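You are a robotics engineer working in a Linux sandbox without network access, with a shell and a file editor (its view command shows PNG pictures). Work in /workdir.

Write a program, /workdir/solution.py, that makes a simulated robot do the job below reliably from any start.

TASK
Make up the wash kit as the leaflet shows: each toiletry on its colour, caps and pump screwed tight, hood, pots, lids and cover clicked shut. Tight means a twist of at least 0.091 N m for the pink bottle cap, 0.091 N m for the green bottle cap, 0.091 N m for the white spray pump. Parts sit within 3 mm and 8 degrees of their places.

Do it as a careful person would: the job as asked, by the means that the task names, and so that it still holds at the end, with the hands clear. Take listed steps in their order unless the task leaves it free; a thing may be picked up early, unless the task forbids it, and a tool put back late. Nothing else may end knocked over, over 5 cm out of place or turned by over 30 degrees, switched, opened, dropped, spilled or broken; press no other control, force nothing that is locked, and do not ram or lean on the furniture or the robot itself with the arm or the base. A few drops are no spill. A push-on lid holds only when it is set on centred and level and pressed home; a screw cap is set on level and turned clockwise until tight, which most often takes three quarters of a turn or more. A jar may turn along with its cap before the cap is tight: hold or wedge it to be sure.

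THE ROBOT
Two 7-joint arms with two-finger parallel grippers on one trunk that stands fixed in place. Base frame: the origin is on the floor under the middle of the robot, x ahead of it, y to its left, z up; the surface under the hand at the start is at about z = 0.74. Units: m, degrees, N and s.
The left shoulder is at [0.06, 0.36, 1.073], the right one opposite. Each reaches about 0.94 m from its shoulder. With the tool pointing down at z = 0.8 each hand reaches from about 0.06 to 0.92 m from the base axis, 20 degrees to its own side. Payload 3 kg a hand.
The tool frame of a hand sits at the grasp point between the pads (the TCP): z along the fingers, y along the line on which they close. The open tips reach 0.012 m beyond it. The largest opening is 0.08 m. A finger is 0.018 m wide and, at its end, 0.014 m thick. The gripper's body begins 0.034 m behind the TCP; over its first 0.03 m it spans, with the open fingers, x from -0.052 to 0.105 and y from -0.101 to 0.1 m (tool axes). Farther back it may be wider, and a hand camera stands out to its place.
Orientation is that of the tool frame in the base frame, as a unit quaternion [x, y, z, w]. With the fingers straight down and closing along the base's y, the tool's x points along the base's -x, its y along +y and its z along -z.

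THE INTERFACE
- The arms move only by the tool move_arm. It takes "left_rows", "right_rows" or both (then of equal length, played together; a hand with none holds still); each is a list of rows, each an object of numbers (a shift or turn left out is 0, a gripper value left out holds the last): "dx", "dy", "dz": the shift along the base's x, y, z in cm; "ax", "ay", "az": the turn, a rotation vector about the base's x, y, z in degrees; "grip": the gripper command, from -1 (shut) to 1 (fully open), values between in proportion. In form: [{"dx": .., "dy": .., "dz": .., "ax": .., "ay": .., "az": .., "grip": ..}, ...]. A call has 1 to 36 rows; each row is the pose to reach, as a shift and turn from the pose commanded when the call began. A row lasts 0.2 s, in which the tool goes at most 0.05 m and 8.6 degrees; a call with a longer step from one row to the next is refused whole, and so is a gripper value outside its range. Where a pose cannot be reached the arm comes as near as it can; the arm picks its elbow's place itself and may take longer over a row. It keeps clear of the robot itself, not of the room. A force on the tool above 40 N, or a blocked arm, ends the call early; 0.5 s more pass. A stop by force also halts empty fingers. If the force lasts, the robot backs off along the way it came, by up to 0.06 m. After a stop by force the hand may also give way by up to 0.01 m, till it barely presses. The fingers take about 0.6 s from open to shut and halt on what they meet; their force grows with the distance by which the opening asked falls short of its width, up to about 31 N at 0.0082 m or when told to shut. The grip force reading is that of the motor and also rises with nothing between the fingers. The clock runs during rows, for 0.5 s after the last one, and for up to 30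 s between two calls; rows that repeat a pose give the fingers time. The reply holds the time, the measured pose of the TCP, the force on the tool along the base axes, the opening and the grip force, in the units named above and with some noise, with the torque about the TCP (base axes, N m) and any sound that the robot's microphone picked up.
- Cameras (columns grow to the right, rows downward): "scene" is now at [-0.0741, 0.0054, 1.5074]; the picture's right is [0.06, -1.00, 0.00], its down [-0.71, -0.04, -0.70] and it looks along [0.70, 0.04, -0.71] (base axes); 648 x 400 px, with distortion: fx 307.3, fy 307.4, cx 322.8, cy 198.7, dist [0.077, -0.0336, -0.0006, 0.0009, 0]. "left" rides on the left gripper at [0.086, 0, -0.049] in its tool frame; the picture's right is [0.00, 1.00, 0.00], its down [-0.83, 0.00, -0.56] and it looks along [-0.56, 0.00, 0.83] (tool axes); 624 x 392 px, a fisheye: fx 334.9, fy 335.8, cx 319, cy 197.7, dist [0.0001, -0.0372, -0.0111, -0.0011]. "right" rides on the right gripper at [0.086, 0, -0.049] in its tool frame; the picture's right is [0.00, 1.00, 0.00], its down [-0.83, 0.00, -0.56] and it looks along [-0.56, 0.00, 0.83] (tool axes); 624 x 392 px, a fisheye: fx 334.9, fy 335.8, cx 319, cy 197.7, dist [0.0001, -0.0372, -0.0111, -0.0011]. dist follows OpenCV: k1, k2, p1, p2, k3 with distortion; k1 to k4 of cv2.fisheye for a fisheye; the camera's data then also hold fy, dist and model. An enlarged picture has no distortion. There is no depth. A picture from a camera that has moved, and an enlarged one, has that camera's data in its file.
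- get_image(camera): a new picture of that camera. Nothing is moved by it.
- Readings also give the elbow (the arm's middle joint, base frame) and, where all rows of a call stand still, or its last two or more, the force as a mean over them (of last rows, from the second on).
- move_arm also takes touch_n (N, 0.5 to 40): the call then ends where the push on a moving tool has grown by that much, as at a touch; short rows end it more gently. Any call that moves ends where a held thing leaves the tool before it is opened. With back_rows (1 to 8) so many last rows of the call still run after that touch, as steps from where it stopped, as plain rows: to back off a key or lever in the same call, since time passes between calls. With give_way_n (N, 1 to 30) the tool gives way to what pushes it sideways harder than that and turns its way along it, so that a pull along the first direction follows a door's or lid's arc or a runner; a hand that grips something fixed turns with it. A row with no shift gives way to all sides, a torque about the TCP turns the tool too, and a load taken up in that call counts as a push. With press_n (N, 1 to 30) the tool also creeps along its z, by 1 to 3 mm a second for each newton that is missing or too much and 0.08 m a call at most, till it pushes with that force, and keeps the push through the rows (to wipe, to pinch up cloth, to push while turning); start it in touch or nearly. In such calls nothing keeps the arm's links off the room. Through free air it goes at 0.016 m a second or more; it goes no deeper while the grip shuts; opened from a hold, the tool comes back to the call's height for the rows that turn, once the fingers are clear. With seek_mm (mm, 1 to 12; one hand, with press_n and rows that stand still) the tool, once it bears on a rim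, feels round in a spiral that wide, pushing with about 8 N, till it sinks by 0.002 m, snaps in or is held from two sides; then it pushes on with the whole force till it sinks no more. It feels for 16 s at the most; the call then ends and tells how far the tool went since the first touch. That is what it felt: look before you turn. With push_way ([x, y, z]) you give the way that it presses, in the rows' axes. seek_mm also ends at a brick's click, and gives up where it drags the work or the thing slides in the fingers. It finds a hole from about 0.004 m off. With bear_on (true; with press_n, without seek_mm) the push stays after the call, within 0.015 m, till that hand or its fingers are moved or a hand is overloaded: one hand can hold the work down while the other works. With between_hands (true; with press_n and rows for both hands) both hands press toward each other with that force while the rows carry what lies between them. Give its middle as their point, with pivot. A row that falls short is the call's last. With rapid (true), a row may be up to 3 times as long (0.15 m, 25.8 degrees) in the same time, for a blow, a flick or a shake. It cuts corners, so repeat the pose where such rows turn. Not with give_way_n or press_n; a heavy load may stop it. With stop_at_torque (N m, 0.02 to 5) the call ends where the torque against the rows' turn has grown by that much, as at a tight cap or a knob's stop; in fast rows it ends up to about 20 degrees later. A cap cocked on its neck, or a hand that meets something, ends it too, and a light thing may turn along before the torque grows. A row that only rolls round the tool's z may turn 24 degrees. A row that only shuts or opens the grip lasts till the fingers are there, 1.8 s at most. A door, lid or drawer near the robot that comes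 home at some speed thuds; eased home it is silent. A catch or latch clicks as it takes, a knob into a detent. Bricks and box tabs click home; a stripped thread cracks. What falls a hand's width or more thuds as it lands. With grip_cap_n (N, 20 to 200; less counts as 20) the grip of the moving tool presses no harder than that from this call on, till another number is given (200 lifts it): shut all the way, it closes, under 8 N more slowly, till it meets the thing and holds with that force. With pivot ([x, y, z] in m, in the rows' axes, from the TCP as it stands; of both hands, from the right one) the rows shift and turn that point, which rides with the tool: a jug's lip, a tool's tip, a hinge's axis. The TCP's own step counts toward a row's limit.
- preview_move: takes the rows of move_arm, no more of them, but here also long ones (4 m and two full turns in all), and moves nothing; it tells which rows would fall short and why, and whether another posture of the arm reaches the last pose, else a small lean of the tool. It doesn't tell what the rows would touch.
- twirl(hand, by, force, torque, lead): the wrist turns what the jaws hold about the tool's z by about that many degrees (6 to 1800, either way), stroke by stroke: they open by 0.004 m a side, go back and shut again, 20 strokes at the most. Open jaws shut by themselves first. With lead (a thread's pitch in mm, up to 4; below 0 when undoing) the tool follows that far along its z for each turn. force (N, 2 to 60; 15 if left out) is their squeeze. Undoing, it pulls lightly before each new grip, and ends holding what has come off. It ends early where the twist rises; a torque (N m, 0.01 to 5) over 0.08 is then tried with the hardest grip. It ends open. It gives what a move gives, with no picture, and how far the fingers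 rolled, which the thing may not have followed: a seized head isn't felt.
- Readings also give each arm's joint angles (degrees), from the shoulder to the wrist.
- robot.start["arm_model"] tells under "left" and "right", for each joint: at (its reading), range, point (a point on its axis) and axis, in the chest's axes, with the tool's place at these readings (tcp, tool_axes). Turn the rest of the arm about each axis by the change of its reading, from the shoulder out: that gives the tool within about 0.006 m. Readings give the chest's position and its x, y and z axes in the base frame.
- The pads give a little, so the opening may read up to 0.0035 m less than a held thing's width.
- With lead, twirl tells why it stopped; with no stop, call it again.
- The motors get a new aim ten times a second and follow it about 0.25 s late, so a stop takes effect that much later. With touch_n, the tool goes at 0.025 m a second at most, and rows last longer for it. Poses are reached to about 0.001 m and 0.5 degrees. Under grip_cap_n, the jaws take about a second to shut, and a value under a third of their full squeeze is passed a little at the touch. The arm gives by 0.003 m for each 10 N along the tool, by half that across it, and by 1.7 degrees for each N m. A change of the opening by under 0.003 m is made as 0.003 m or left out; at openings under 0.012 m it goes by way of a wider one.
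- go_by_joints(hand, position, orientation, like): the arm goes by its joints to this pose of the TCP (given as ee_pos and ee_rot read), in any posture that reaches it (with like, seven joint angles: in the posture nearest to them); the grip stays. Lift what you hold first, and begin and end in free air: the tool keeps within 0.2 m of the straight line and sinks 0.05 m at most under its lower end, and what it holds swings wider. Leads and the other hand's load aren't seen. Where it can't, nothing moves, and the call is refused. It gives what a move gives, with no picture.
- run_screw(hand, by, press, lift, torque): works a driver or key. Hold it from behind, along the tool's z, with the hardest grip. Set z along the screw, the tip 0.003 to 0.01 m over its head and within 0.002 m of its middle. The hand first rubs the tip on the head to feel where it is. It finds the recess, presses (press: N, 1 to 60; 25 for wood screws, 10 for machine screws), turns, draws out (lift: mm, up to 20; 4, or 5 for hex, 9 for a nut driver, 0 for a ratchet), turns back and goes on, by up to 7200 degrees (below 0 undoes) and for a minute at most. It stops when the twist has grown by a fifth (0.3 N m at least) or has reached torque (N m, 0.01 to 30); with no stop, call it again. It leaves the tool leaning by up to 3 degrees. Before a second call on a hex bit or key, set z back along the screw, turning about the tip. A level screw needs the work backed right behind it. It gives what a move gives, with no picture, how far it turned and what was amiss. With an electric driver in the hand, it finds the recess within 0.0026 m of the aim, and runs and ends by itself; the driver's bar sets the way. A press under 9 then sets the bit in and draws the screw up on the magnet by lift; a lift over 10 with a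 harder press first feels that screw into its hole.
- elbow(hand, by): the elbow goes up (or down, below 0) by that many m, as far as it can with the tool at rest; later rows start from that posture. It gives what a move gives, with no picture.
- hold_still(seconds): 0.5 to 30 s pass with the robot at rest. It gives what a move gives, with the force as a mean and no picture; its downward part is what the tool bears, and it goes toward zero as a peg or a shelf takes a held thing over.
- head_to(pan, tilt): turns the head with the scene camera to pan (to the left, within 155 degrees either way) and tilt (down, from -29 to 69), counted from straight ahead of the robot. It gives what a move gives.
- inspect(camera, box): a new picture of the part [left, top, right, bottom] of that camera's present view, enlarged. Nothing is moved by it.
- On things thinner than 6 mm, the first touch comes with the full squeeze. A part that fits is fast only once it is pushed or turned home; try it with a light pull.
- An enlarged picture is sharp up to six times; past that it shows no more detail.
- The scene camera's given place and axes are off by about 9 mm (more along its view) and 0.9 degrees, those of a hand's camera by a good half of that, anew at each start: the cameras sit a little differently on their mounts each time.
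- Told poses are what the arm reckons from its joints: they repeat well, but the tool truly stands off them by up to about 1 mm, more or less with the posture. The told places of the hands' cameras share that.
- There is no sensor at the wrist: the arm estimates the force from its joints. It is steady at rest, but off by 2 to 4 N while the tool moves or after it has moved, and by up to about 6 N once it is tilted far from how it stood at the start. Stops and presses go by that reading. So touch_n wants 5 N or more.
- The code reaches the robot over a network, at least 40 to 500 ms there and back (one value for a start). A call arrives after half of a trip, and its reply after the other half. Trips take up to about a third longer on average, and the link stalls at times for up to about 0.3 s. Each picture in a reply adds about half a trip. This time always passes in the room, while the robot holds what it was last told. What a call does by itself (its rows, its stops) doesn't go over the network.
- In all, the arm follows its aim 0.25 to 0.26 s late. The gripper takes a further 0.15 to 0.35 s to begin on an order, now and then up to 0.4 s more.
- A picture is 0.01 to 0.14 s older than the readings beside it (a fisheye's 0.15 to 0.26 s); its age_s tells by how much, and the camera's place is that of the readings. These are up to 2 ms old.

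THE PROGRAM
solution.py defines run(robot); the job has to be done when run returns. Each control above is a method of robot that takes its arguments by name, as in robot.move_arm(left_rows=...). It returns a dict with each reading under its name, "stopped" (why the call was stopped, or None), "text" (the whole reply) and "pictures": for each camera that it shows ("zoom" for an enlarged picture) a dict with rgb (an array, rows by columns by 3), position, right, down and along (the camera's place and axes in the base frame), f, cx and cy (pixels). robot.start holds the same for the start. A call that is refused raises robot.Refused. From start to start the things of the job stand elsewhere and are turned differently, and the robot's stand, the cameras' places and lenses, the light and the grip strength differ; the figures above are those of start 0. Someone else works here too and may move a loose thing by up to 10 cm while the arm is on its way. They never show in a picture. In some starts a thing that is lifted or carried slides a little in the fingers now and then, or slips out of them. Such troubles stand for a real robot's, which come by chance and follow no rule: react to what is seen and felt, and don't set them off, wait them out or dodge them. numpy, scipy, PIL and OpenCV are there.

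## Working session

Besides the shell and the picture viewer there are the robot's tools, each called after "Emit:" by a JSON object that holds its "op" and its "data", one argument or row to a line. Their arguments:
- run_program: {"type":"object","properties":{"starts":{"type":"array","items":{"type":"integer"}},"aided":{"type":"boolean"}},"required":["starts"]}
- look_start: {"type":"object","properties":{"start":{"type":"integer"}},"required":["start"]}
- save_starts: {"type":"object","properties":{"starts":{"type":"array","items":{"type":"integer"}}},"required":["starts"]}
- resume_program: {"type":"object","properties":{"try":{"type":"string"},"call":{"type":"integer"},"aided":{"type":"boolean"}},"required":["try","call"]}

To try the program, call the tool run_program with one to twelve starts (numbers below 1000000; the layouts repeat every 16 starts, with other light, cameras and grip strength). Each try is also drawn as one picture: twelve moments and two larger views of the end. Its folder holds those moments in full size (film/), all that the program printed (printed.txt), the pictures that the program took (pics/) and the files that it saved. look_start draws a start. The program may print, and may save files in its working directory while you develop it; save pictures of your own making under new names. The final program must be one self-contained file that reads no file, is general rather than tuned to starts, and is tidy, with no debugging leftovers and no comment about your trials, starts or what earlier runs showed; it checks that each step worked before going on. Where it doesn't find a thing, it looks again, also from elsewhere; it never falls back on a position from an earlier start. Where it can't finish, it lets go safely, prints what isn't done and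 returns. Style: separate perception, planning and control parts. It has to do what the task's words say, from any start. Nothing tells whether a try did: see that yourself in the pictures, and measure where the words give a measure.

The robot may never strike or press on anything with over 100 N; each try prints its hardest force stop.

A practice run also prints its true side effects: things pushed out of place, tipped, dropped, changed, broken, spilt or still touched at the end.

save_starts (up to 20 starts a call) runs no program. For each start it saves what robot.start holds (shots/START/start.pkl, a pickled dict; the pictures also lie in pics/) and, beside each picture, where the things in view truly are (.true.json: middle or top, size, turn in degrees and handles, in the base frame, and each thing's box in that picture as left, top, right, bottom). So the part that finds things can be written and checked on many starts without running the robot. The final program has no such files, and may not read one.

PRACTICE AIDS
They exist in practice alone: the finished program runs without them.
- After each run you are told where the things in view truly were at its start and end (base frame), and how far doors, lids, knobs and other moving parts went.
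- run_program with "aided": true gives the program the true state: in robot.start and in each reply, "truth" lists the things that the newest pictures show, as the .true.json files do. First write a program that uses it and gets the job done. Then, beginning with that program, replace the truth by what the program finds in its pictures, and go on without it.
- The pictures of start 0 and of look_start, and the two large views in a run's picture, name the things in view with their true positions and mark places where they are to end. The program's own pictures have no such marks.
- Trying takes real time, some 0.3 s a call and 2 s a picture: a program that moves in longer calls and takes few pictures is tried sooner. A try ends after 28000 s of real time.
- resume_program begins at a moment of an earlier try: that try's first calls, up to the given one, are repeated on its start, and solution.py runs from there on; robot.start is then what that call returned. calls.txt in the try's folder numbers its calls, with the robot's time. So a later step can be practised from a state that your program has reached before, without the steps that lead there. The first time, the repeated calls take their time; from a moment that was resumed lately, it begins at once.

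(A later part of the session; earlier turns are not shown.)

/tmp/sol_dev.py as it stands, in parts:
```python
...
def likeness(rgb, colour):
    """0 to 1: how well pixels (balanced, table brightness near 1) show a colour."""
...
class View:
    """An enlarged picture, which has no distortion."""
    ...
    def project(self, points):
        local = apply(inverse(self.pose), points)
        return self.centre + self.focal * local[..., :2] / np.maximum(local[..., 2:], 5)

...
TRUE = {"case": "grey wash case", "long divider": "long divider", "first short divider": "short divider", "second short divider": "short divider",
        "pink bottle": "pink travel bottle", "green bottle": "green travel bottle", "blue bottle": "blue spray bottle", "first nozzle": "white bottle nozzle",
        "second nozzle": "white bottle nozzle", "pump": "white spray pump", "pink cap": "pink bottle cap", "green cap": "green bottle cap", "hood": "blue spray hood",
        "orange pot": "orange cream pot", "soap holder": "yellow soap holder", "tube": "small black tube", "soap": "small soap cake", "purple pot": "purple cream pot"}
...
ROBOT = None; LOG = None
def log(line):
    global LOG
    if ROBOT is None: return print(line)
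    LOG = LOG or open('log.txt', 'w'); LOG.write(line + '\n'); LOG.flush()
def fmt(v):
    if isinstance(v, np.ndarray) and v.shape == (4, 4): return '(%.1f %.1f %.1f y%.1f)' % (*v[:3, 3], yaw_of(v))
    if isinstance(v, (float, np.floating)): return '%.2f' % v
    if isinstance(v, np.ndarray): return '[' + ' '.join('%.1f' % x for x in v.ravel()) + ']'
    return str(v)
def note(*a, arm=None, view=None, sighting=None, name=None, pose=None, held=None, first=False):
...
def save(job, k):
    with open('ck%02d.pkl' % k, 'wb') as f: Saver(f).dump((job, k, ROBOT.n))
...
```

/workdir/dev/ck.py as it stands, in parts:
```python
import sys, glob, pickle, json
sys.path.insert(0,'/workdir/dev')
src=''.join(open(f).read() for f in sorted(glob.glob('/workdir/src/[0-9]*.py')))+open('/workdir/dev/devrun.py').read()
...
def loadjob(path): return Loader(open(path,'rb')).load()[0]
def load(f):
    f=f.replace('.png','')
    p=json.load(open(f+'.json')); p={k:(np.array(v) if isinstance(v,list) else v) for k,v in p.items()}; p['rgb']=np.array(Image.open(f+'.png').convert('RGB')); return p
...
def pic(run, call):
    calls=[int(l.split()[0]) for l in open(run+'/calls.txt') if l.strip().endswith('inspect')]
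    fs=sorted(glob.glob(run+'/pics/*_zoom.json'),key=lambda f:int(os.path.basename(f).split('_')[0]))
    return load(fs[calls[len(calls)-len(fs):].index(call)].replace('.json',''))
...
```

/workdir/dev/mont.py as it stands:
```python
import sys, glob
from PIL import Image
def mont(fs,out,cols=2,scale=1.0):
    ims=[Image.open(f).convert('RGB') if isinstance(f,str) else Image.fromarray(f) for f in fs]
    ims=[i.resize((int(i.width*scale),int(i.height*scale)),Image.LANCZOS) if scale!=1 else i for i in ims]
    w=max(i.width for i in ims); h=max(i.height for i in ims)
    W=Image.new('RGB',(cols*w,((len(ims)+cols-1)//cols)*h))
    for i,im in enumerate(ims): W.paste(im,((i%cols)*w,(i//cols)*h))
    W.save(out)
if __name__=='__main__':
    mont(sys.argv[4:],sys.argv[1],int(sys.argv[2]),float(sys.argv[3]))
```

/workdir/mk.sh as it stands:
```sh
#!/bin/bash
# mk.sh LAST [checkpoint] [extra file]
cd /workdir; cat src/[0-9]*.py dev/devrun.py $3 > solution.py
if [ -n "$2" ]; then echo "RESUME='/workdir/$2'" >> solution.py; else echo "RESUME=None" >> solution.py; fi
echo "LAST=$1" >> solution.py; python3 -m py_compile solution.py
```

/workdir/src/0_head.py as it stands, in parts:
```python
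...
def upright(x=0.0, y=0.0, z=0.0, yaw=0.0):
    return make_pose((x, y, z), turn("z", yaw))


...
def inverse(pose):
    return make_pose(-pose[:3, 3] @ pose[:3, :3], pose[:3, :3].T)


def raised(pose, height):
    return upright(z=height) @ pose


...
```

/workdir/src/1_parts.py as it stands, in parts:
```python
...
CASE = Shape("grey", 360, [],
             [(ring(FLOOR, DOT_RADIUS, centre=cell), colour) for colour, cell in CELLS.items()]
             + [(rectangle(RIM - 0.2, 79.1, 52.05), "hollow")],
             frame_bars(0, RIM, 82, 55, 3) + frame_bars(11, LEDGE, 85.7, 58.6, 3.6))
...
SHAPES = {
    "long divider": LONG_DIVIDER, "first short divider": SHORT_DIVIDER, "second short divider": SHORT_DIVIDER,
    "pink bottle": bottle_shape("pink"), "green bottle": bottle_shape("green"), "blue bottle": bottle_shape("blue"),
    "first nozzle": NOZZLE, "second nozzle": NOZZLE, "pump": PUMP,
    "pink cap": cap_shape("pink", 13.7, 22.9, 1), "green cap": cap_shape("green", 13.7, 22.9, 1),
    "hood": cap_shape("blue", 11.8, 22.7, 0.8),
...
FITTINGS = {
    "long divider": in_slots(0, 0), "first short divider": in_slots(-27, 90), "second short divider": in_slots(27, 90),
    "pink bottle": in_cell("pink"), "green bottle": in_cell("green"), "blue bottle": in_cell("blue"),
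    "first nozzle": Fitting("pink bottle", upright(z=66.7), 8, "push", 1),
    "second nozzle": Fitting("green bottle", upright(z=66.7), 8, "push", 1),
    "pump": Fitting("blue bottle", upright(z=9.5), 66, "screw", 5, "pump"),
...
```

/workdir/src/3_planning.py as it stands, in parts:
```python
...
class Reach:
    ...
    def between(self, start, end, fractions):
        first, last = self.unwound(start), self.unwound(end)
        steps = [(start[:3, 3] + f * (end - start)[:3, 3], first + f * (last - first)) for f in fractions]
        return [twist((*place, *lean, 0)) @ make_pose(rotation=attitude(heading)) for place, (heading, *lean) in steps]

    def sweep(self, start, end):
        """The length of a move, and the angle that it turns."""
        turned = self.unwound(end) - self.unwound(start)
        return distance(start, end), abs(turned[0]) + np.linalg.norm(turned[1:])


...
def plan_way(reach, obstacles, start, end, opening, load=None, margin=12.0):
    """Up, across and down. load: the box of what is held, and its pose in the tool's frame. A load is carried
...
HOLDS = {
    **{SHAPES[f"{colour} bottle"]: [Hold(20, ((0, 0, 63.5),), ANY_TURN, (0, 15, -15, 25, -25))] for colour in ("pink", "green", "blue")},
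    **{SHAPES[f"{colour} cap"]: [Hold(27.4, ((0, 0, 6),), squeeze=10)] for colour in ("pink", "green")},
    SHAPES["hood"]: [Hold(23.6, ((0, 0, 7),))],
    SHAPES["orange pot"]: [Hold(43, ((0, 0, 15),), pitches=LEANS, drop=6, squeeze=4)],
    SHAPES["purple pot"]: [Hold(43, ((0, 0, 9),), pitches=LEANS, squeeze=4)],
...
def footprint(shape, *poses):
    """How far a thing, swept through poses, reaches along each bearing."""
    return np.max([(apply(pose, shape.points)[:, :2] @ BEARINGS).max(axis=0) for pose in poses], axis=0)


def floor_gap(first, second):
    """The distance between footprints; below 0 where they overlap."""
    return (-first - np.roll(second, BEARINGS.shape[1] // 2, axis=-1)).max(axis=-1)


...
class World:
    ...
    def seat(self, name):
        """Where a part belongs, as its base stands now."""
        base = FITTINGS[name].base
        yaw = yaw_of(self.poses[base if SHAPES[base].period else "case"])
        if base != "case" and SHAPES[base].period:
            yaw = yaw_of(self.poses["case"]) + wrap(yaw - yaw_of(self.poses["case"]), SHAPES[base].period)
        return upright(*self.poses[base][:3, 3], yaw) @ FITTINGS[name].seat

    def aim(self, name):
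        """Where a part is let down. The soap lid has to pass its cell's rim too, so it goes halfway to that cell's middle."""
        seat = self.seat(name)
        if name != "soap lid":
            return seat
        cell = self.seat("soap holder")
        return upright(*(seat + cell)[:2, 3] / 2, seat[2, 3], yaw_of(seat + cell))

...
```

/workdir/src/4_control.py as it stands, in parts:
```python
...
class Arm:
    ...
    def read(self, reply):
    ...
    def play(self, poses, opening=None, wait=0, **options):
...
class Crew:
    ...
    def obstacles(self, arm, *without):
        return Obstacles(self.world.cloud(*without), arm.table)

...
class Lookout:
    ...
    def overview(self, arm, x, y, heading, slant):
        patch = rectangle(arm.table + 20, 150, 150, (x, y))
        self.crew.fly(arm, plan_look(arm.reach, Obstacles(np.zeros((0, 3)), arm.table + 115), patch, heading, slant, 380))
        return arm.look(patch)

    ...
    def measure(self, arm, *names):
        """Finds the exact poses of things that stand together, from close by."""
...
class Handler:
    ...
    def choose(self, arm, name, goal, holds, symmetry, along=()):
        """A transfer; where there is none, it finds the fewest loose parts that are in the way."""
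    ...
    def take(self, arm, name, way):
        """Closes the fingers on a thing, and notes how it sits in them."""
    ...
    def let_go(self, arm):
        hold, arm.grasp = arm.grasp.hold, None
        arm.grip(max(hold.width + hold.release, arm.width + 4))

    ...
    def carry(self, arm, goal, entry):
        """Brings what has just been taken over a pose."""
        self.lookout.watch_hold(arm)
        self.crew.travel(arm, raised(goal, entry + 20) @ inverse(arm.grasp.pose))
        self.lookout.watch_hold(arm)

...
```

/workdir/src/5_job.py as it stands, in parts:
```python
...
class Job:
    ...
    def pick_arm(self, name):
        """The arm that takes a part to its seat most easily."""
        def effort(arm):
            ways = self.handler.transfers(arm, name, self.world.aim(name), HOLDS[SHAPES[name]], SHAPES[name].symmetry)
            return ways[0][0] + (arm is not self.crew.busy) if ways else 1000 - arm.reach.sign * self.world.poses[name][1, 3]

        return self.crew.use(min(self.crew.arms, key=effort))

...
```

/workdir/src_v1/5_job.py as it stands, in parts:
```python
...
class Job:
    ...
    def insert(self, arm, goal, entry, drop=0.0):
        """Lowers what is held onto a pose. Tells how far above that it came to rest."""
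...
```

```bash
cd /workdir
cat > dev/drops.py <<'EOF'
def EXTRA(job):
    world, crew, look, h = job.world, job.crew, job.lookout, job.handler
    rng = np.random.default_rng(int(abs(world.poses['tube'][0, 3]) * 100))
    records = []
    for name in FITTINGS:
        if name == 'cover': break
        fitting, shape = FITTINGS[name], SHAPES[name]
        try:
            arm = job.pick_arm(name)
            look.measure(arm, name)
            way = h.choose(arm, name, world.aim(name), HOLDS[shape], shape.symmetry)
            h.take(arm, name, way)
            goal = raised(world.aim(name) @ upright(yaw=way.spins[1]), fitting.entry + 20) @ inverse(arm.grasp.pose)
            corners = plan_way(arm.reach, crew.obstacles(arm, name), arm.aim, goal, arm.width, (shape.box, arm.grasp.pose))
            poses = []
            for start, end in zip([arm.aim] + corners, corners):
                length, angle = arm.reach.sweep(start, end)
                if length + angle > 0.05:
                    count = int(np.ceil(max(length / 200 * 5, angle / 7.5) + 1.05))
                    pace = np.minimum(np.minimum(np.arange(1, count + 1), np.arange(count, 0, -1)), 2.0)
                    poses += arm.reach.between(start, end, np.cumsum(pace) / pace.sum())
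            k = int(rng.integers(2, min(len(poses), 34) - 1))
            held = poses[k] @ arm.grasp.pose
            width = arm.grasp.hold.width; arm.grasp = None
            arm.play(poses[:k + 3], width + 8, k)
            log('DROP %s row %d/%d at %s over case %.0f' % (name, k, len(poses), fmt(held), floor_gap(footprint(shape, held), footprint(CASE, world.poses['case']))))
            place = (arm.pose @ inverse(way.grasp))[:3, 3]
            views, truth = [], None
            for heading in (0, 60 * arm.reach.sign * -1):
                views.append(look.overview(arm, *place[:2], heading, 22))
                note('  view', view=views[-1])
                ts = [t for t in ROBOT.truth if t['name'] == TRUE.get(name)]
                if ts: truth = min(ts, key=lambda t: np.linalg.norm(1000 * np.array(t['centre'][:2]) - place[:2]))
            log('LANDED %s %s' % (name, truth and (fmt(1000 * np.array(truth['centre'])), truth.get('tilt'), truth.get('yaw'), 'off %.0f' % np.linalg.norm(1000 * np.array(truth['centre'][:2]) - held[:2, 3]))))
            records.append(dict(name=name, held=held, side=arm.side, call=ROBOT.n, truth=truth, all=dict(ROBOT.all), poses=dict(world.poses), bases=dict(world.bases)))
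            if truth: world.scenery = np.vstack([world.scenery, 1000 * np.array(truth['centre']) + (shape.points - shape.middle) * (1, 1, 0.3)])
        except Exception:
            log('SKIP %s %s' % (name, traceback.format_exc().strip().split('\n')[-1][:150]))
            if crew.busy.grasp: h.let_go(crew.busy)
        world.poses[name], world.bases[name] = world.seat(name), fitting.base
        pickle.dump(records, open('drops.pkl', 'wb'))
EOF
./mk.sh 1 "" dev/drops.py && echo ok
```

```text
ok
```

Emit:
{"op": "run_program", "data": {
  "starts": [16,17,18,19],
  "aided": true
}}

```text
start 16: the program ran to its end; ended at 593 s after 331 calls; force stops 0; side effects: none; picture: runs/041_start16/film.png
truly, at the start (base frame, m): grey wash case middle [0.72, -0.003, 0.752], turned -55.0 degrees; long divider middle [0.888, 0.297, 0.757], turned -117.0 degrees; short divider middle [0.853, 0.316, 0.757], turned -117.0 degrees; short divider middle [0.817, 0.334, 0.757], turned -117.0 degrees; pink travel bottle middle [0.567, 0.065, 0.777], turned -73.0 degrees; white bottle nozzle middle [0.681, -0.214, 0.756], turned -85.0 degrees; green travel bottle middle [0.789, 0.15, 0.777], turned -55.0 degrees; white bottle nozzle middle [0.686, -0.272, 0.756], turned -85.0 degrees; blue spray bottle middle [0.665, 0.259, 0.777], turned -74.0 degrees; orange cream pot middle [0.679, 0.166, 0.753], turned -98.0 degrees; yellow soap holder middle [0.592, 0.154, 0.748], turned -71.0 degrees; small soap cake middle [0.564, 0.346, 0.75], turned -91.0 degrees; small black tube middle [0.552, 0.409, 0.784], turned -63.0 degrees; pink bottle cap middle [0.62, -0.215, 0.752], turned -86.0 degrees; green bottle cap middle [0.627, -0.144, 0.752], turned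 -59.0 degrees; white spray pump middle [0.693, -0.35, 0.795], turned -85.0 degrees
truly, at the end (base frame, m): grey wash case middle [0.67, 0.0, 0.752], turned -90.0 degrees; long divider middle [0.844, 0.325, 0.758], turned -117.0 degrees; short divider middle [0.758, 0.249, 0.749], turned -80.0 degrees; short divider middle [0.768, 0.344, 0.762], turned -113.0 degrees; pink travel bottle middle [0.673, 0.048, 0.764], turned -53.0 degrees; white bottle nozzle middle [0.679, -0.061, 0.754], turned -62.0 degrees; green travel bottle middle [0.786, 0.152, 0.778], turned -53.0 degrees; white bottle nozzle middle [0.706, -0.285, 0.756], turned -166.0 degrees; blue spray bottle middle [0.696, 0.008, 0.771], turned -153.0 degrees; orange cream pot middle [0.683, 0.176, 0.753], turned -110.0 degrees; yellow soap holder middle [0.56, 0.158, 0.748], turned -69.0 degrees; small soap cake middle [0.566, 0.059, 0.75], turned -173.0 degrees; small black tube middle [0.625, 0.102, 0.75], turned 89.0 degrees; pink bottle cap middle [0.638, -0.223, 0.754], turned 99.0 degrees; green bottle cap middle [0.691, -0.042, 0.758], turned -43.0 degrees; white spray pump middle [0.737, -0.133, 0.753], turned 7.0 degrees

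start 17: the program ran to its end; ended at 587 s after 323 calls; force stops 0; side effects: none; picture: runs/041_start17/film.png
truly, at the start (base frame, m): grey wash case middle [0.697, -0.019, 0.752], turned -86.0 degrees; long divider middle [0.896, 0.296, 0.757], turned -93.0 degrees; short divider middle [0.856, 0.298, 0.757], turned -93.0 degrees; short divider middle [0.816, 0.3, 0.757], turned -93.0 degrees; pink travel bottle middle [0.802, 0.049, 0.777], turned -90.0 degrees; white bottle nozzle middle [0.677, -0.212, 0.756], turned -84.0 degrees; green travel bottle middle [0.831, 0.147, 0.777], turned -74.0 degrees; white bottle nozzle middle [0.684, -0.269, 0.756], turned -84.0 degrees; blue spray bottle middle [0.726, 0.236, 0.777], turned -83.0 degrees; orange cream pot middle [0.636, 0.144, 0.753], turned -81.0 degrees; yellow soap holder middle [0.558, 0.181, 0.748], turned -90.0 degrees; small soap cake middle [0.67, 0.232, 0.75], turned -96.0 degrees; small black tube middle [0.715, 0.45, 0.784], turned -74.0 degrees; pink bottle cap middle [0.585, -0.107, 0.752], turned -128.0 degrees; green bottle cap middle [0.566, -0.177, 0.752], turned -75.0 degrees; white spray pump middle [0.692, -0.347, 0.795], turned -84.0 degrees
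truly, at the end (base frame, m): grey wash case middle [0.671, 0.0, 0.752], turned -90.0 degrees; long divider middle [0.693, 0.048, 0.766], turned -65.0 degrees; short divider middle [0.798, 0.301, 0.758], turned -93.0 degrees; short divider middle [0.676, -0.003, 0.761], turned 23.0 degrees; pink travel bottle middle [0.774, -0.063, 0.76], turned 180.0 degrees; white bottle nozzle middle [0.63, -0.057, 0.752], turned 159.0 degrees; green travel bottle middle [0.831, 0.147, 0.778], turned -75.0 degrees; white bottle nozzle middle [0.682, -0.102, 0.749], turned 100.0 degrees; blue spray bottle middle [0.694, -0.058, 0.781], turned -78.0 degrees; orange cream pot middle [0.68, 0.187, 0.753], turned 29.0 degrees; yellow soap holder middle [0.583, 0.105, 0.748], turned -86.0 degrees; small soap cake middle [0.67, 0.239, 0.75], turned -77.0 degrees; small black tube middle [0.715, 0.439, 0.784], turned -74.0 degrees; pink bottle cap middle [0.659, 0.038, 0.758], turned 97.0 degrees; green bottle cap middle [0.631, -0.136, 0.752], turned 62.0 degrees; white spray pump middle [0.755, -0.139, 0.762], turned -28.0 degrees

start 18: the program ran to its end; ended at 584 s after 330 calls; force stops 0; side effects: none; picture: runs/041_start18/film.png
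truly, at the start (base frame, m): grey wash case middle [0.689, 0.006, 0.752], turned -99.0 degrees; long divider middle [0.852, 0.287, 0.757], turned -94.0 degrees; short divider middle [0.812, 0.29, 0.757], turned -94.0 degrees; short divider middle [0.772, 0.293, 0.757], turned -94.0 degrees; pink travel bottle middle [0.728, 0.141, 0.777], turned -83.0 degrees; white bottle nozzle middle [0.722, -0.203, 0.756], turned -105.0 degrees; green travel bottle middle [0.676, 0.212, 0.777], turned -51.0 degrees; white bottle nozzle middle [0.707, -0.259, 0.756], turned -105.0 degrees; blue spray bottle middle [0.679, 0.327, 0.777], turned -93.0 degrees; orange cream pot middle [0.573, 0.167, 0.753], turned -96.0 degrees; yellow soap holder middle [0.573, 0.247, 0.748], turned -81.0 degrees; small soap cake middle [0.601, 0.347, 0.75], turned -92.0 degrees; small black tube middle [0.603, 0.417, 0.784], turned -91.0 degrees; pink bottle cap middle [0.553, -0.208, 0.752], turned -61.0 degrees; green bottle cap middle [0.611, -0.168, 0.752], turned -57.0 degrees; white spray pump middle [0.686, -0.335, 0.795], turned -105.0 degrees
truly, at the end (base frame, m): grey wash case middle [0.669, 0.001, 0.752], turned -90.0 degrees; long divider middle [0.842, 0.287, 0.758], turned -94.0 degrees; short divider middle [0.756, 0.16, 0.742], turned -53.0 degrees; short divider middle [0.748, 0.257, 0.758], turned -83.0 degrees; pink travel bottle middle [0.643, 0.022, 0.764], turned -5.0 degrees; white bottle nozzle middle [0.701, -0.023, 0.753], turned -62.0 degrees; green travel bottle middle [0.702, 0.2, 0.76], turned -2.0 degrees; white bottle nozzle middle [0.59, -0.121, 0.748], turned -112.0 degrees; blue spray bottle middle [0.674, -0.02, 0.764], turned 159.0 degrees; orange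 cream pot middle [0.641, 0.22, 0.753], turned -46.0 degrees; yellow soap holder middle [0.588, 0.046, 0.755], turned -91.0 degrees; small soap cake middle [0.614, 0.098, 0.758], turned 86.0 degrees; small black tube middle [0.564, 0.119, 0.75], turned -34.0 degrees; pink bottle cap middle [0.633, -0.051, 0.758], turned 91.0 degrees; green bottle cap middle [0.738, -0.163, 0.752], turned -18.0 degrees; white spray pump middle [0.782, -0.106, 0.753], turned -179.0 degrees

start 19: the program ran to its end; ended at 659 s after 326 calls; force stops 0; side effects: wk blue on the floor; wk pot low on the floor; wk soap on the floor; picture: runs/041_start19/film.png
truly, at the start (base frame, m): grey wash case middle [0.706, -0.019, 0.752], turned -95.0 degrees; long divider middle [0.852, 0.275, 0.757], turned -85.0 degrees; short divider middle [0.812, 0.271, 0.757], turned -85.0 degrees; short divider middle [0.772, 0.267, 0.757], turned -85.0 degrees; pink travel bottle middle [0.825, 0.11, 0.777], turned -104.0 degrees; white bottle nozzle middle [0.711, -0.228, 0.756], turned -99.0 degrees; green travel bottle middle [0.702, 0.155, 0.777], turned -119.0 degrees; white bottle nozzle middle [0.702, -0.286, 0.756], turned -99.0 degrees; blue spray bottle middle [0.684, 0.319, 0.777], turned -84.0 degrees; orange cream pot middle [0.579, 0.126, 0.753], turned -107.0 degrees; yellow soap holder middle [0.693, 0.244, 0.748], turned -106.0 degrees; small soap cake middle [0.601, 0.325, 0.75], turned -108.0 degrees; small black tube middle [0.571, 0.391, 0.784], turned -86.0 degrees; pink bottle cap middle [0.704, -0.159, 0.752], turned -87.0 degrees; green bottle cap middle [0.634, -0.142, 0.752], turned -81.0 degrees; white spray pump middle [0.69, -0.363, 0.795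], turned -99.0 degrees
truly, at the end (base frame, m): grey wash case middle [0.67, 0.001, 0.752], turned -90.0 degrees; long divider middle [0.671, -0.001, 0.763], turned -90.0 degrees; short divider middle [0.775, 0.239, 0.757], turned -76.0 degrees; short divider middle [0.747, 0.264, 0.757], turned -85.0 degrees; pink travel bottle middle [0.776, 0.088, 0.778], turned -104.0 degrees; white bottle nozzle middle [0.685, 0.069, 0.752], turned 137.0 degrees; green travel bottle middle [0.696, -0.002, 0.781], turned -119.0 degrees; white bottle nozzle middle [0.641, -0.099, 0.749], turned -111.0 degrees; blue spray bottle middle [0.355, 0.064, 0.02], turned -77.0 degrees; orange cream pot middle [0.272, 0.038, 0.013], turned 19.0 degrees; yellow soap holder middle [0.694, 0.244, 0.748], turned -106.0 degrees; small soap cake middle [-0.227, 0.694, 0.016], turned 179.0 degrees; small black tube middle [0.668, 0.04, 0.781], turned -138.0 degrees; pink bottle cap middle [0.703, 0.033, 0.756], turned 81.0 degrees; green bottle cap middle [0.633, -0.14, 0.752], turned -82.0 degrees; white spray pump middle [0.806, -0.135, 0.762], turned 116.0 degrees
```

```bash
cd /workdir && for s in 16 17 18 19; do echo "== $s"; grep -h "^DROP\|^LANDED\|^SKIP" runs/041_start$s/log.txt | awk '/^DROP/{printf "%s", $0; next} {print " => " $0}' | sed 's/LANDED [a-z ]*//; s/DROP //' | cut -c1-170; done
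```

```text
== 16
long divider row 2/18 at (843.8 321.0 813.6 y-116.7) over case 183 => ('[845.0 324.0 758.0]', 0, -117.0, 'off 3')
first short divider row 7/24 at (778.8 265.6 827.5 y-91.1) over case 137 => ('[759.0 249.0 749.0]', 95, -81.0, 'off 26')
second short divider row 2/19 at (768.1 344.0 777.4 y-112.9) over case 211 => ('[758.0 249.0 749.0]', 95, -80.0, 'off 95')
pink bottle row 5/8 at (648.0 58.3 781.8 y-90.0) over case -47 => ('[687.0 31.0 764.0]', 90, 129.0, 'off 48')
green bottle row 3/13 at (789.3 149.0 839.4 y-90.0) over case 68 => ('[786.0 152.0 778.0]', 0, -53.0, 'off 5')
blue bottle row 12/16 at (697.0 -54.0 839.1 y-90.0) over case -52 => ('[696.0 8.0 771.0]', 78, -153.0, 'off 62')
first nozzle row 8/12 at (691.6 -41.5 834.3 y26.4) over case -47 => ('[684.0 -65.0 752.0]', 0, -80.0, 'off 25')
second nozzle row 2/11 at (686.2 -271.5 817.6 y49.8) over case 176 => ('[706.0 -285.0 756.0]', 180, -166.0, 'off 24')
pump row 7/12 at (695.4 -183.1 831.4 y19.0) over case 84 => ('[719.0 -131.0 753.0]', 90, -3.0, 'off 57')
pink cap row 7/15 at (653.9 -97.3 850.0 y21.6) over case -2 => ('[638.0 -223.0 754.0]', 90, 99.0, 'off 127')
green cap row 9/13 at (690.1 -14.3 859.6 y28.5) over case -52 => ('[691.0 -42.0 758.0]', 11, -43.0, 'off 28')
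hood row 7/9 at (687.0 -65.1 851.8 y28.8) over case -32 => None
soap holder row 4/28 at (595.1 143.7 809.7 y30.2) over case 36 => ('[596.0 142.0 748.0]', 0, -60.0, 'off 2')
orange pot row 5/31 at (676.1 158.6 839.6 y-40.8) over case 51 => ('[675.0 168.0 753.0]', 0, -105.0, 'off 9')
tube row 10/16 at (608.6 119.6 781.9 y-79.8) over case 15 => ('[619.0 102.0 750.0]', 98, 97.0, 'off 20')
soap row 23/39 at (614.3 132.9 825.5 y-114.9) over case 31 => ('[566.0 59.0 750.0]', 180, -173.0, 'off 88')
purple pot row 9/16 at (643.7 142.3 839.7 y-30.9) over case 35 => None
soap lid row 8/15 at (735.3 -16.7 861.1 y-176.1) over case -17 => None
pot lid row 2/19 at (581.6 -359.4 830.8 y-0.1) over case 254 => None
== 17
long divider row 12/17 at (679.5 16.6 827.3 y-90.2) over case -51 => ('[692.0 41.0 759.0]', 88, -80.0, 'off 27')
 => SKIP first short divider <run_path>.Blocked: there is no way to take the first short divider
second short divider row 15/21 at (681.9 10.0 827.4 y-10.7) over case -85 => ('[692.0 -20.0 758.0]', 89, 4.0, 'off 32')
pink bottle row 5/7 at (714.4 53.2 782.1 y-90.0) over case -34 => ('[774.0 -63.0 760.0]', 90, 180.0, 'off 131')
green bottle row 3/14 at (829.9 146.7 838.8 y-90.0) over case 98 => ('[831.0 147.0 778.0]', 0, -75.0, 'off 1')
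blue bottle row 12/14 at (697.0 -54.0 796.8 y-90.0) over case -52 => ('[694.0 -57.0 781.0]', 0, -79.0, 'off 4')
first nozzle row 9/12 at (692.9 -2.7 835.2 y24.9) over case -46 => ('[630.0 -57.0 752.0]', 0, 159.0, 'off 83')
second nozzle row 8/14 at (691.2 -120.7 828.3 y-1.0) over case 25 => ('[682.0 -102.0 749.0]', 64, 100.0, 'off 21')
pump row 9/12 at (696.3 -108.4 835.0 y25.5) over case 9 => ('[755.0 -139.0 762.0]', 112, -28.0, 'off 66')
pink cap row 6/10 at (650.3 -12.6 826.5 y30.0) over case -53 => ('[661.0 16.0 758.0]', 90, -83.0, 'off 31')
green cap row 7/13 at (642.6 -73.4 848.9 y23.7) over case -26 => ('[631.0 -136.0 752.0]', 180, 62.0, 'off 64')
hood row 2/10 at (614.2 -236.2 779.1 y15.0) over case 139 => None
soap holder row 5/12 at (592.9 105.8 809.3 y179.9) over case -1 => ('[598.0 109.0 748.0]', 0, -89.0, 'off 6')
orange pot row 6/21 at (637.3 123.5 809.1 y84.5) over case 16 => ('[678.0 192.0 753.0]', 180, 33.0, 'off 80')
tube row 3/21 at (714.0 450.5 839.2 y-74.0) over case 347 => ('[715.0 439.0 784.0]', 0, -74.0, 'off 12')
soap row 9/51 at (665.3 203.5 838.3 y58.9) over case 98 => ('[670.0 239.0 750.0]', 0, -77.0, 'off 36')
purple pot row 3/16 at (640.4 368.6 839.2 y0.0) over case 261 => None
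 => SKIP soap lid <run_path>.Blocked: there is no way to take the soap lid
pot lid row 9/22 at (666.1 -268.9 859.0 y9.2) over case 162 => None
== 18
long divider row 3/17 at (842.6 284.3 827.6 y-94.2) over case 161 => ('[842.0 287.0 758.0]', 0, -94.0, 'off 3')
first short divider row 8/21 at (762.5 190.5 827.4 y-61.7) over case 82 => ('[756.0 161.0 742.0]', 90, -52.0, 'off 30')
second short divider row 5/21 at (750.2 257.4 826.9 y-83.6) over case 123 => ('[748.0 257.0 758.0]', 1, -83.0, 'off 2')
pink bottle row 4/6 at (702.2 68.2 781.0 y-90.0) over case -38 => ('[692.0 18.0 764.0]', 90, -4.0, 'off 51')
green bottle row 5/14 at (682.1 157.0 839.1 y-90.0) over case 51 => ('[689.0 201.0 760.0]', 90, -6.0, 'off 45')
blue bottle row 15/18 at (697.0 -54.0 825.1 y-90.0) over case -52 => ('[673.0 -20.0 764.0]', 90, 160.0, 'off 42')
first nozzle row 9/12 at (702.2 -1.2 835.9 y26.8) over case -36 => ('[703.0 -18.0 753.0]', 75, -87.0, 'off 17')
second nozzle row 6/11 at (702.1 -129.6 828.1 y29.9) over case 34 => ('[703.0 -18.0 753.0]', 75, -87.0, 'off 112')
pump row 9/12 at (695.0 -106.7 835.7 y24.4) over case 7 => ('[787.0 -110.0 753.0]', 90, 168.0, 'off 92')
pink cap row 8/12 at (651.8 -28.1 831.9 y25.3) over case -54 => ('[634.0 -55.0 758.0]', 92, 90.0, 'off 32')
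green cap row 8/13 at (670.3 -51.7 860.2 y25.5) over case -48 => ('[738.0 -163.0 752.0]', 0, -18.0, 'off 130')
hood row 9/11 at (692.1 -69.5 853.2 y28.1) over case -28 => None
soap holder row 8/13 at (627.8 52.7 810.0 y1.9) over case -40 => ('[588.0 46.0 755.0]', 19, -91.0, 'off 40')
orange pot row 16/23 at (628.6 77.2 809.8 y140.3) over case -30 => ('[641.0 220.0 753.0]', 0, -46.0, 'off 143')
tube row 8/18 at (621.5 200.1 788.9 y-90.4) over case 95 => ('[564.0 119.0 750.0]', 98, -34.0, 'off 99')
soap row 30/42 at (634.3 76.1 825.9 y-144.5) over case -27 => ('[614.0 98.0 758.0]', 60, 86.0, 'off 30')
purple pot row 9/17 at (653.4 187.2 839.3 y-27.5) over case 80 => None
soap lid row 9/15 at (688.1 -27.5 860.7 y0.3) over case -64 => None
pot lid row 14/20 at (633.9 -0.8 850.4 y-26.2) over case -44 => None
== 19
long divider row 12/16 at (670.0 0.0 827.0 y-90.0) over case -60 => ('[670.0 -1.0 764.0]', 7, -91.0, 'off 1')
first short divider row 5/20 at (773.8 235.9 827.3 y-74.0) over case 116 => ('[775.0 239.0 757.0]', 0, -76.0, 'off 3')
 => SKIP second short divider <run_path>.Trouble: the fingers met something beside the second short divider
pink bottle row 3/7 at (776.9 88.6 774.2 y-90.0) over case 28 => ('[776.0 88.0 778.0]', 0, -104.0, 'off 1')
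green bottle row 8/12 at (697.0 0.0 838.6 y-90.0) over case -52 => ('[696.0 -2.0 781.0]', 0, -119.0, 'off 2')
blue bottle row 10/18 at (692.7 76.4 839.0 y-90.0) over case -29 => ('[598.0 99.0 760.0]', 90, -48.0, 'off 97')
first nozzle row 10/13 at (699.5 1.1 835.9 y25.6) over case -39 => ('[685.0 70.0 752.0]', 139, 107.0, 'off 70')
second nozzle row 8/12 at (698.4 -89.1 831.4 y32.0) over case -7 => ('[685.0 70.0 752.0]', 139, 107.0, 'off 160')
pump row 7/12 at (694.0 -188.9 831.0 y19.7) over case 90 => ('[802.0 -133.0 753.0]', 90, 134.0, 'off 122')
pink cap row 12/14 at (697.0 54.0 852.9 y30.0) over case -45 => ('[703.0 33.0 756.0]', 180, 81.0, 'off 22')
green cap row 2/12 at (633.2 -141.0 814.2 y15.0) over case 42 => ('[633.0 -140.0 752.0]', 0, -82.0, 'off 1')
hood row 4/10 at (627.0 -195.2 799.0 y18.8) over case 98 => None
soap holder row 2/30 at (692.7 243.5 830.6 y-16.1) over case 132 => ('[694.0 244.0 748.0]', 0, -106.0, 'off 1')
orange pot row 7/29 at (586.6 119.1 809.1 y-62.3) over case 20 => ('[272.0 38.0 13.0]', 180, 19.0, 'off 325')
tube row 11/18 at (622.1 75.4 788.9 y-88.9) over case -27 => ('[667.0 40.0 781.0]', 58, -141.0, 'off 57')
soap row 26/39 at (632.1 89.3 824.9 y-138.3) over case -14 => ('[-227.0 694.0 16.0]', 90, 179.0, 'off 1051')
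purple pot row 10/18 at (651.5 185.0 839.0 y-29.2) over case 78 => None
soap lid row 10/16 at (678.7 -38.6 858.3 y6.4) over case -71 => None
pot lid row 12/19 at (625.6 -40.1 849.3 y-23.2) over case -36 => None
```

View /workdir/runs/041_start18/film.png

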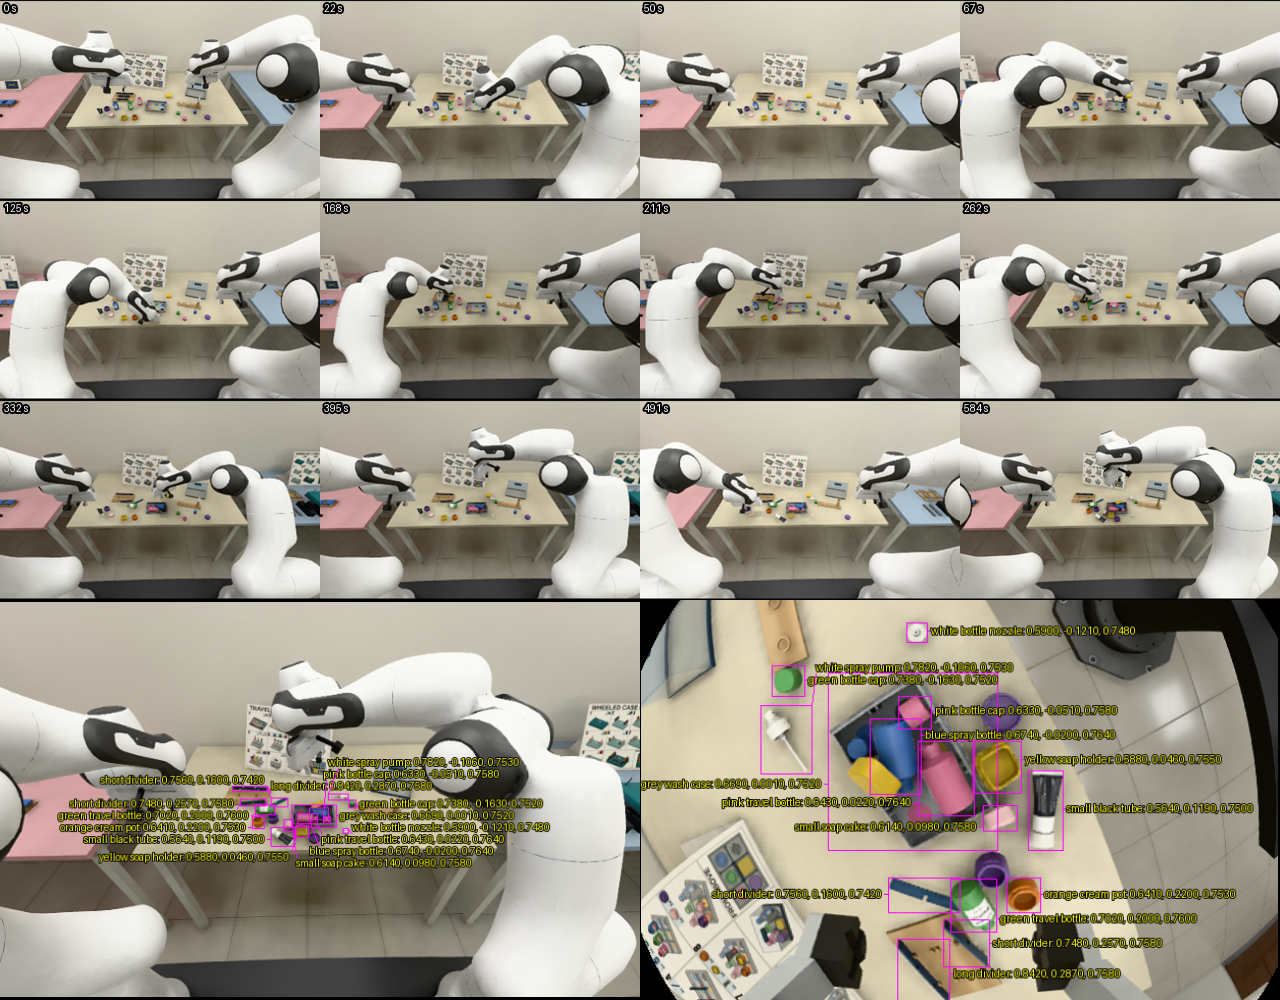

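```bash
cd /workdir && python3 dev/mont.py /tmp/m.png 3 0.7 runs/040_start30/fit0570.jpg runs/040_start30/fit0630.jpg runs/040_start30/fit0677c.jpg; grep -h "CHECK soap \[\|CHECK soap holder" runs/039_*/log.txt runs/040_*/log.txt | awk '{$1="";printf "%s;", $0} /soap \[/{print ""}' | sed 's/CHECK//g'; grep -h "lies soap lid" runs/039_*/log.txt runs/040_*/log.txt | cut -c1-80
```

```text
  soap holder [0.5 -0.6] 0.93;  soap [-2.5 1.6] -3.15;
  soap holder [-0.6 1.3] 0.05;  soap [-0.8 0.5] 3.13;
  soap holder [-1.0 1.0] -0.86;  soap [-0.2 -1.0] 3.16;
  soap holder [0.2 -0.1] 0.21;  soap [-1.5 2.8] -4.76;
  soap holder [0.7 -2.1] 1.13;  soap [-0.1 2.7] -0.28;
  soap holder [1.1 0.5] 0.72;  soap [-1.7 1.3] 0.05;
  soap holder [-0.9 -1.0] 0.35;  soap [-1.4 -1.8] 0.13;
  soap holder [1.5 -0.1] -0.91;  soap [2.1 -0.9] -1.64;
  soap holder [-0.1 -1.4] 2.05;  soap [-1.0 -0.3] 9.23;
  soap holder [0.8 -0.2] -0.25;  soap [-0.1 1.2] 0.53;
  soap holder [-1.2 0.6] 0.48;  soap [0.5 3.1] -1.18;
  soap holder [0.9 0.8] -0.44;  soap [1.7 4.0] -1.00;
  soap holder [1.1 -1.1] -0.46;  soap [1.6 -1.3] 0.08;
  soap holder [-0.7 0.5] -0.31;  soap holder [0.7 -0.9] -0.21;  soap [2.2 0.6] -0.23;
  soap holder [0.3 -0.4] 0.20;  soap [2.0 1.0] -1.47;
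  soap holder [0.6 -1.4] 0.31;  soap [0.1 0.0] -2.57;
  soap holder [0.4 0.7] 0.15;  soap [-0.8 1.3] -1.64;
#763   lies soap lid 1.00 (-1.2 1.0 2.1 y-0.7) 5.08
#632   lies soap lid 0.79 (1.8 -4.1 7.2 y2.6) 4.50
#762   lies soap lid 0.98 (0.4 1.4 2.3 y-0.0) 0.41
#669   lies soap lid 0.99 (0.4 -1.3 3.4 y0.8) 6.11
#731   lies soap lid 0.75 (-0.6 -3.3 8.3 y1.1) 2.38
#678   lies soap lid 1.00 (0.9 -0.1 1.6 y-1.0) 2.78
#635   lies soap lid 1.00 (1.1 -2.0 1.3 y2.2) 1.36
#665   lies soap lid 1.00 (-0.8 -1.8 1.4 y0.7) 6.57
#691   lies soap lid 0.92 (0.9 -0.4 9.3 y-0.6) 7.48
#637   lies soap lid 1.00 (-0.9 -0.8 1.8 y2.9) 4.02
#673   lies soap lid 0.81 (-1.3 -4.2 6.8 y1.2) 3.36
#652   lies soap lid 0.96 (0.5 -3.2 4.3 y1.3) 1.74
#688   lies soap lid 0.92 (2.6 -0.1 1.6 y2.4) 1.43
```

View /tmp/m.png

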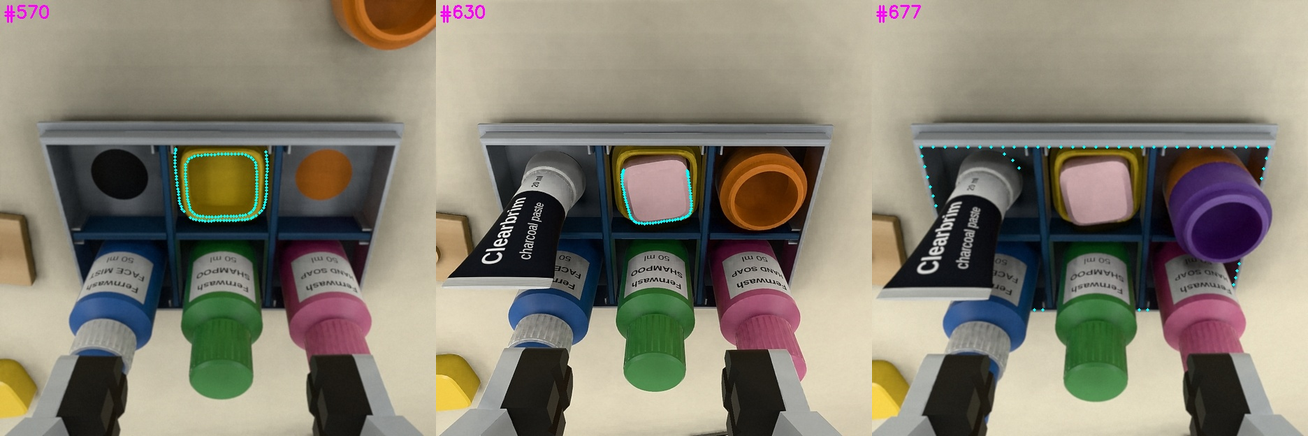

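```bash
cd /workdir && for r in 040_start35 040_start38 040_start40 040_start41 040_start43 040_start21 039_start22; do echo "== $r"; grep -n "TROUBLE.*not where" runs/$r/log.txt | head -2 | cut -c1-110; done; python3 - <<'EOF'
import re,glob
for f in sorted(glob.glob('/workdir/runs/039_*/log.txt')+glob.glob('/workdir/runs/040_*/log.txt')):
    last=''; n=0; held=None
    L=open(f).read().split('\n')
    for i,l in enumerate(L):
        m=re.match(r'#(\d+) ',l)
        if m: n=int(m[1])
        if ' took ' in l: last=l.split(' took ')[1].split(' error')[0]
        m=re.match(r' +true move (.*?) \[(\S+) (\S+) (\S+)\] -> \[(\S+) (\S+) (\S+)\]',l)
        if m:
            a=list(map(float,m.groups()[1:4])); b=list(map(float,m.groups()[4:7]))
            d=((a[0]-b[0])**2+(a[1]-b[1])**2)**.5
            key=set(m[1].split())&set(last.split())
            if abs(a[2]-b[2])<1.5 and d>12 and not key and not(m[1]=='long divider' and 'divider' in last):
                nxt=[x for x in L[i:i+3] if x.startswith('#')][:1]
                print(f.split('/')[-2],n,m[1],'%.0f'%d,'| last took',last,'| next:',nxt[0][:60] if nxt else '')
EOF
```

```text
== 040_start35
207:#326 TROUBLE the pink cap is not where it was | w41.3 f[0.2 0.7 0.3] 
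== 040_start38
91:#158 TROUBLE the pink bottle is not where it was | w11.1 f[-1.3 0.0 -1.0] 
== 040_start40
40:#80 TROUBLE the green bottle is not where it was | w27.2 f[-0.3 0.0 -0.6] 
391:#617 TROUBLE the tube is not where it was | w0.0 f[0.5 0.3 0.2] 
== 040_start41
29:#66 TROUBLE the case is not where it was | w0.0 f[-2.0 -0.9 -0.1] 
== 040_start43
333:#538 TROUBLE the orange pot is not where it was | w47.1 f[-0.3 0.0 -0.8] 
== 040_start21
326:#556 TROUBLE the soap holder is not where it was | w55.0 f[0.9 -1.5 -0.6] 
== 039_start22
57:#107 TROUBLE the first short divider is not where it was | w11.1 f[-1.3 1.2 1.7] 
64:#117 TROUBLE the first short divider is not where it was | w11.1 f[1.2 -0.4 1.4] 
039_start19 67 green travel bottle 98 | last took case | next: #71   saw second short divider (772.2 266.5 747.4 y-84.5) 0.
040_start21 554 yellow soap holder 58 | last took hood | next: #556   saw soap holder (592.0 234.4 738.9 y-93.6) 0.02 moved
040_start35 324 pink bottle cap 86 | last took pump | next: #326   saw pink cap (703.7 -159.1 739.2 y-90.0) 0.00 moved [
040_start38 68 pink travel bottle 92 | last took case | next: #72   saw second short divider (783.5 259.5 747.0 y-91.9) 0.
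040_start41 54 grey wash case 54 | last took  | next: #56 touched left 739.40 739.25 (660.0 100.0 739.2 y0.0)
040_start43 532 orange cream pot 51 | last took soap holder | next: #534   saw orange pot (583.7 157.4 739.1 y-90.0) 0.06 moved 
```

```bash
cd /workdir
cat > /tmp/t1.py <<'EOF'
import sys; sys.path.insert(0,'/workdir/dev')
from ck import *
tiles=[]
for s,names in ((17,['green cap','orange pot','second nozzle','pump','pink cap','hood']),(16,['pink cap','second nozzle','tube','pump','hood','pot lid']),(19,['pink cap','first nozzle','purple pot','soap lid','hood','pot lid']),(18,['first short divider','green bottle','hood','purple pot','soap lid','green cap'])):
    run='/workdir/runs/041_start%d'%s; job=loadjob(run+'/ck02.pkl'); R={r['name']:r for r in pickle.load(open(run+'/drops.pkl','rb'))}
    for n in names:
        r=R[n]; arm=getattr(job.crew,r['side']); v=View(pic(run,r['call']),arm.camera)
        if r['truth']: c=v.project(1000*np.array(r['truth']['centre']))
        else:
            m=cv2.GaussianBlur(likeness(v.image,SHAPES[n].colour),(0,0),8); c=np.array(np.unravel_index(m.argmax(),m.shape))[::-1]
        im=cv2.getRectSubPix(v.picture['rgb'],(110,110),tuple(map(float,c))); im=cv2.resize(im,(220,220),interpolation=cv2.INTER_CUBIC)
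        cv2.putText(im,'%d %s %s'%(s,n,r['truth'] and r['truth']['tilt']),(3,14),0,.45,(255,0,255),1); tiles.append(im)
Image.fromarray(np.vstack([np.hstack(tiles[k:k+6]) for k in range(0,24,6)])).save('/tmp/m.png')
EOF
python3 /tmp/t1.py
```

```text
(no output)
```

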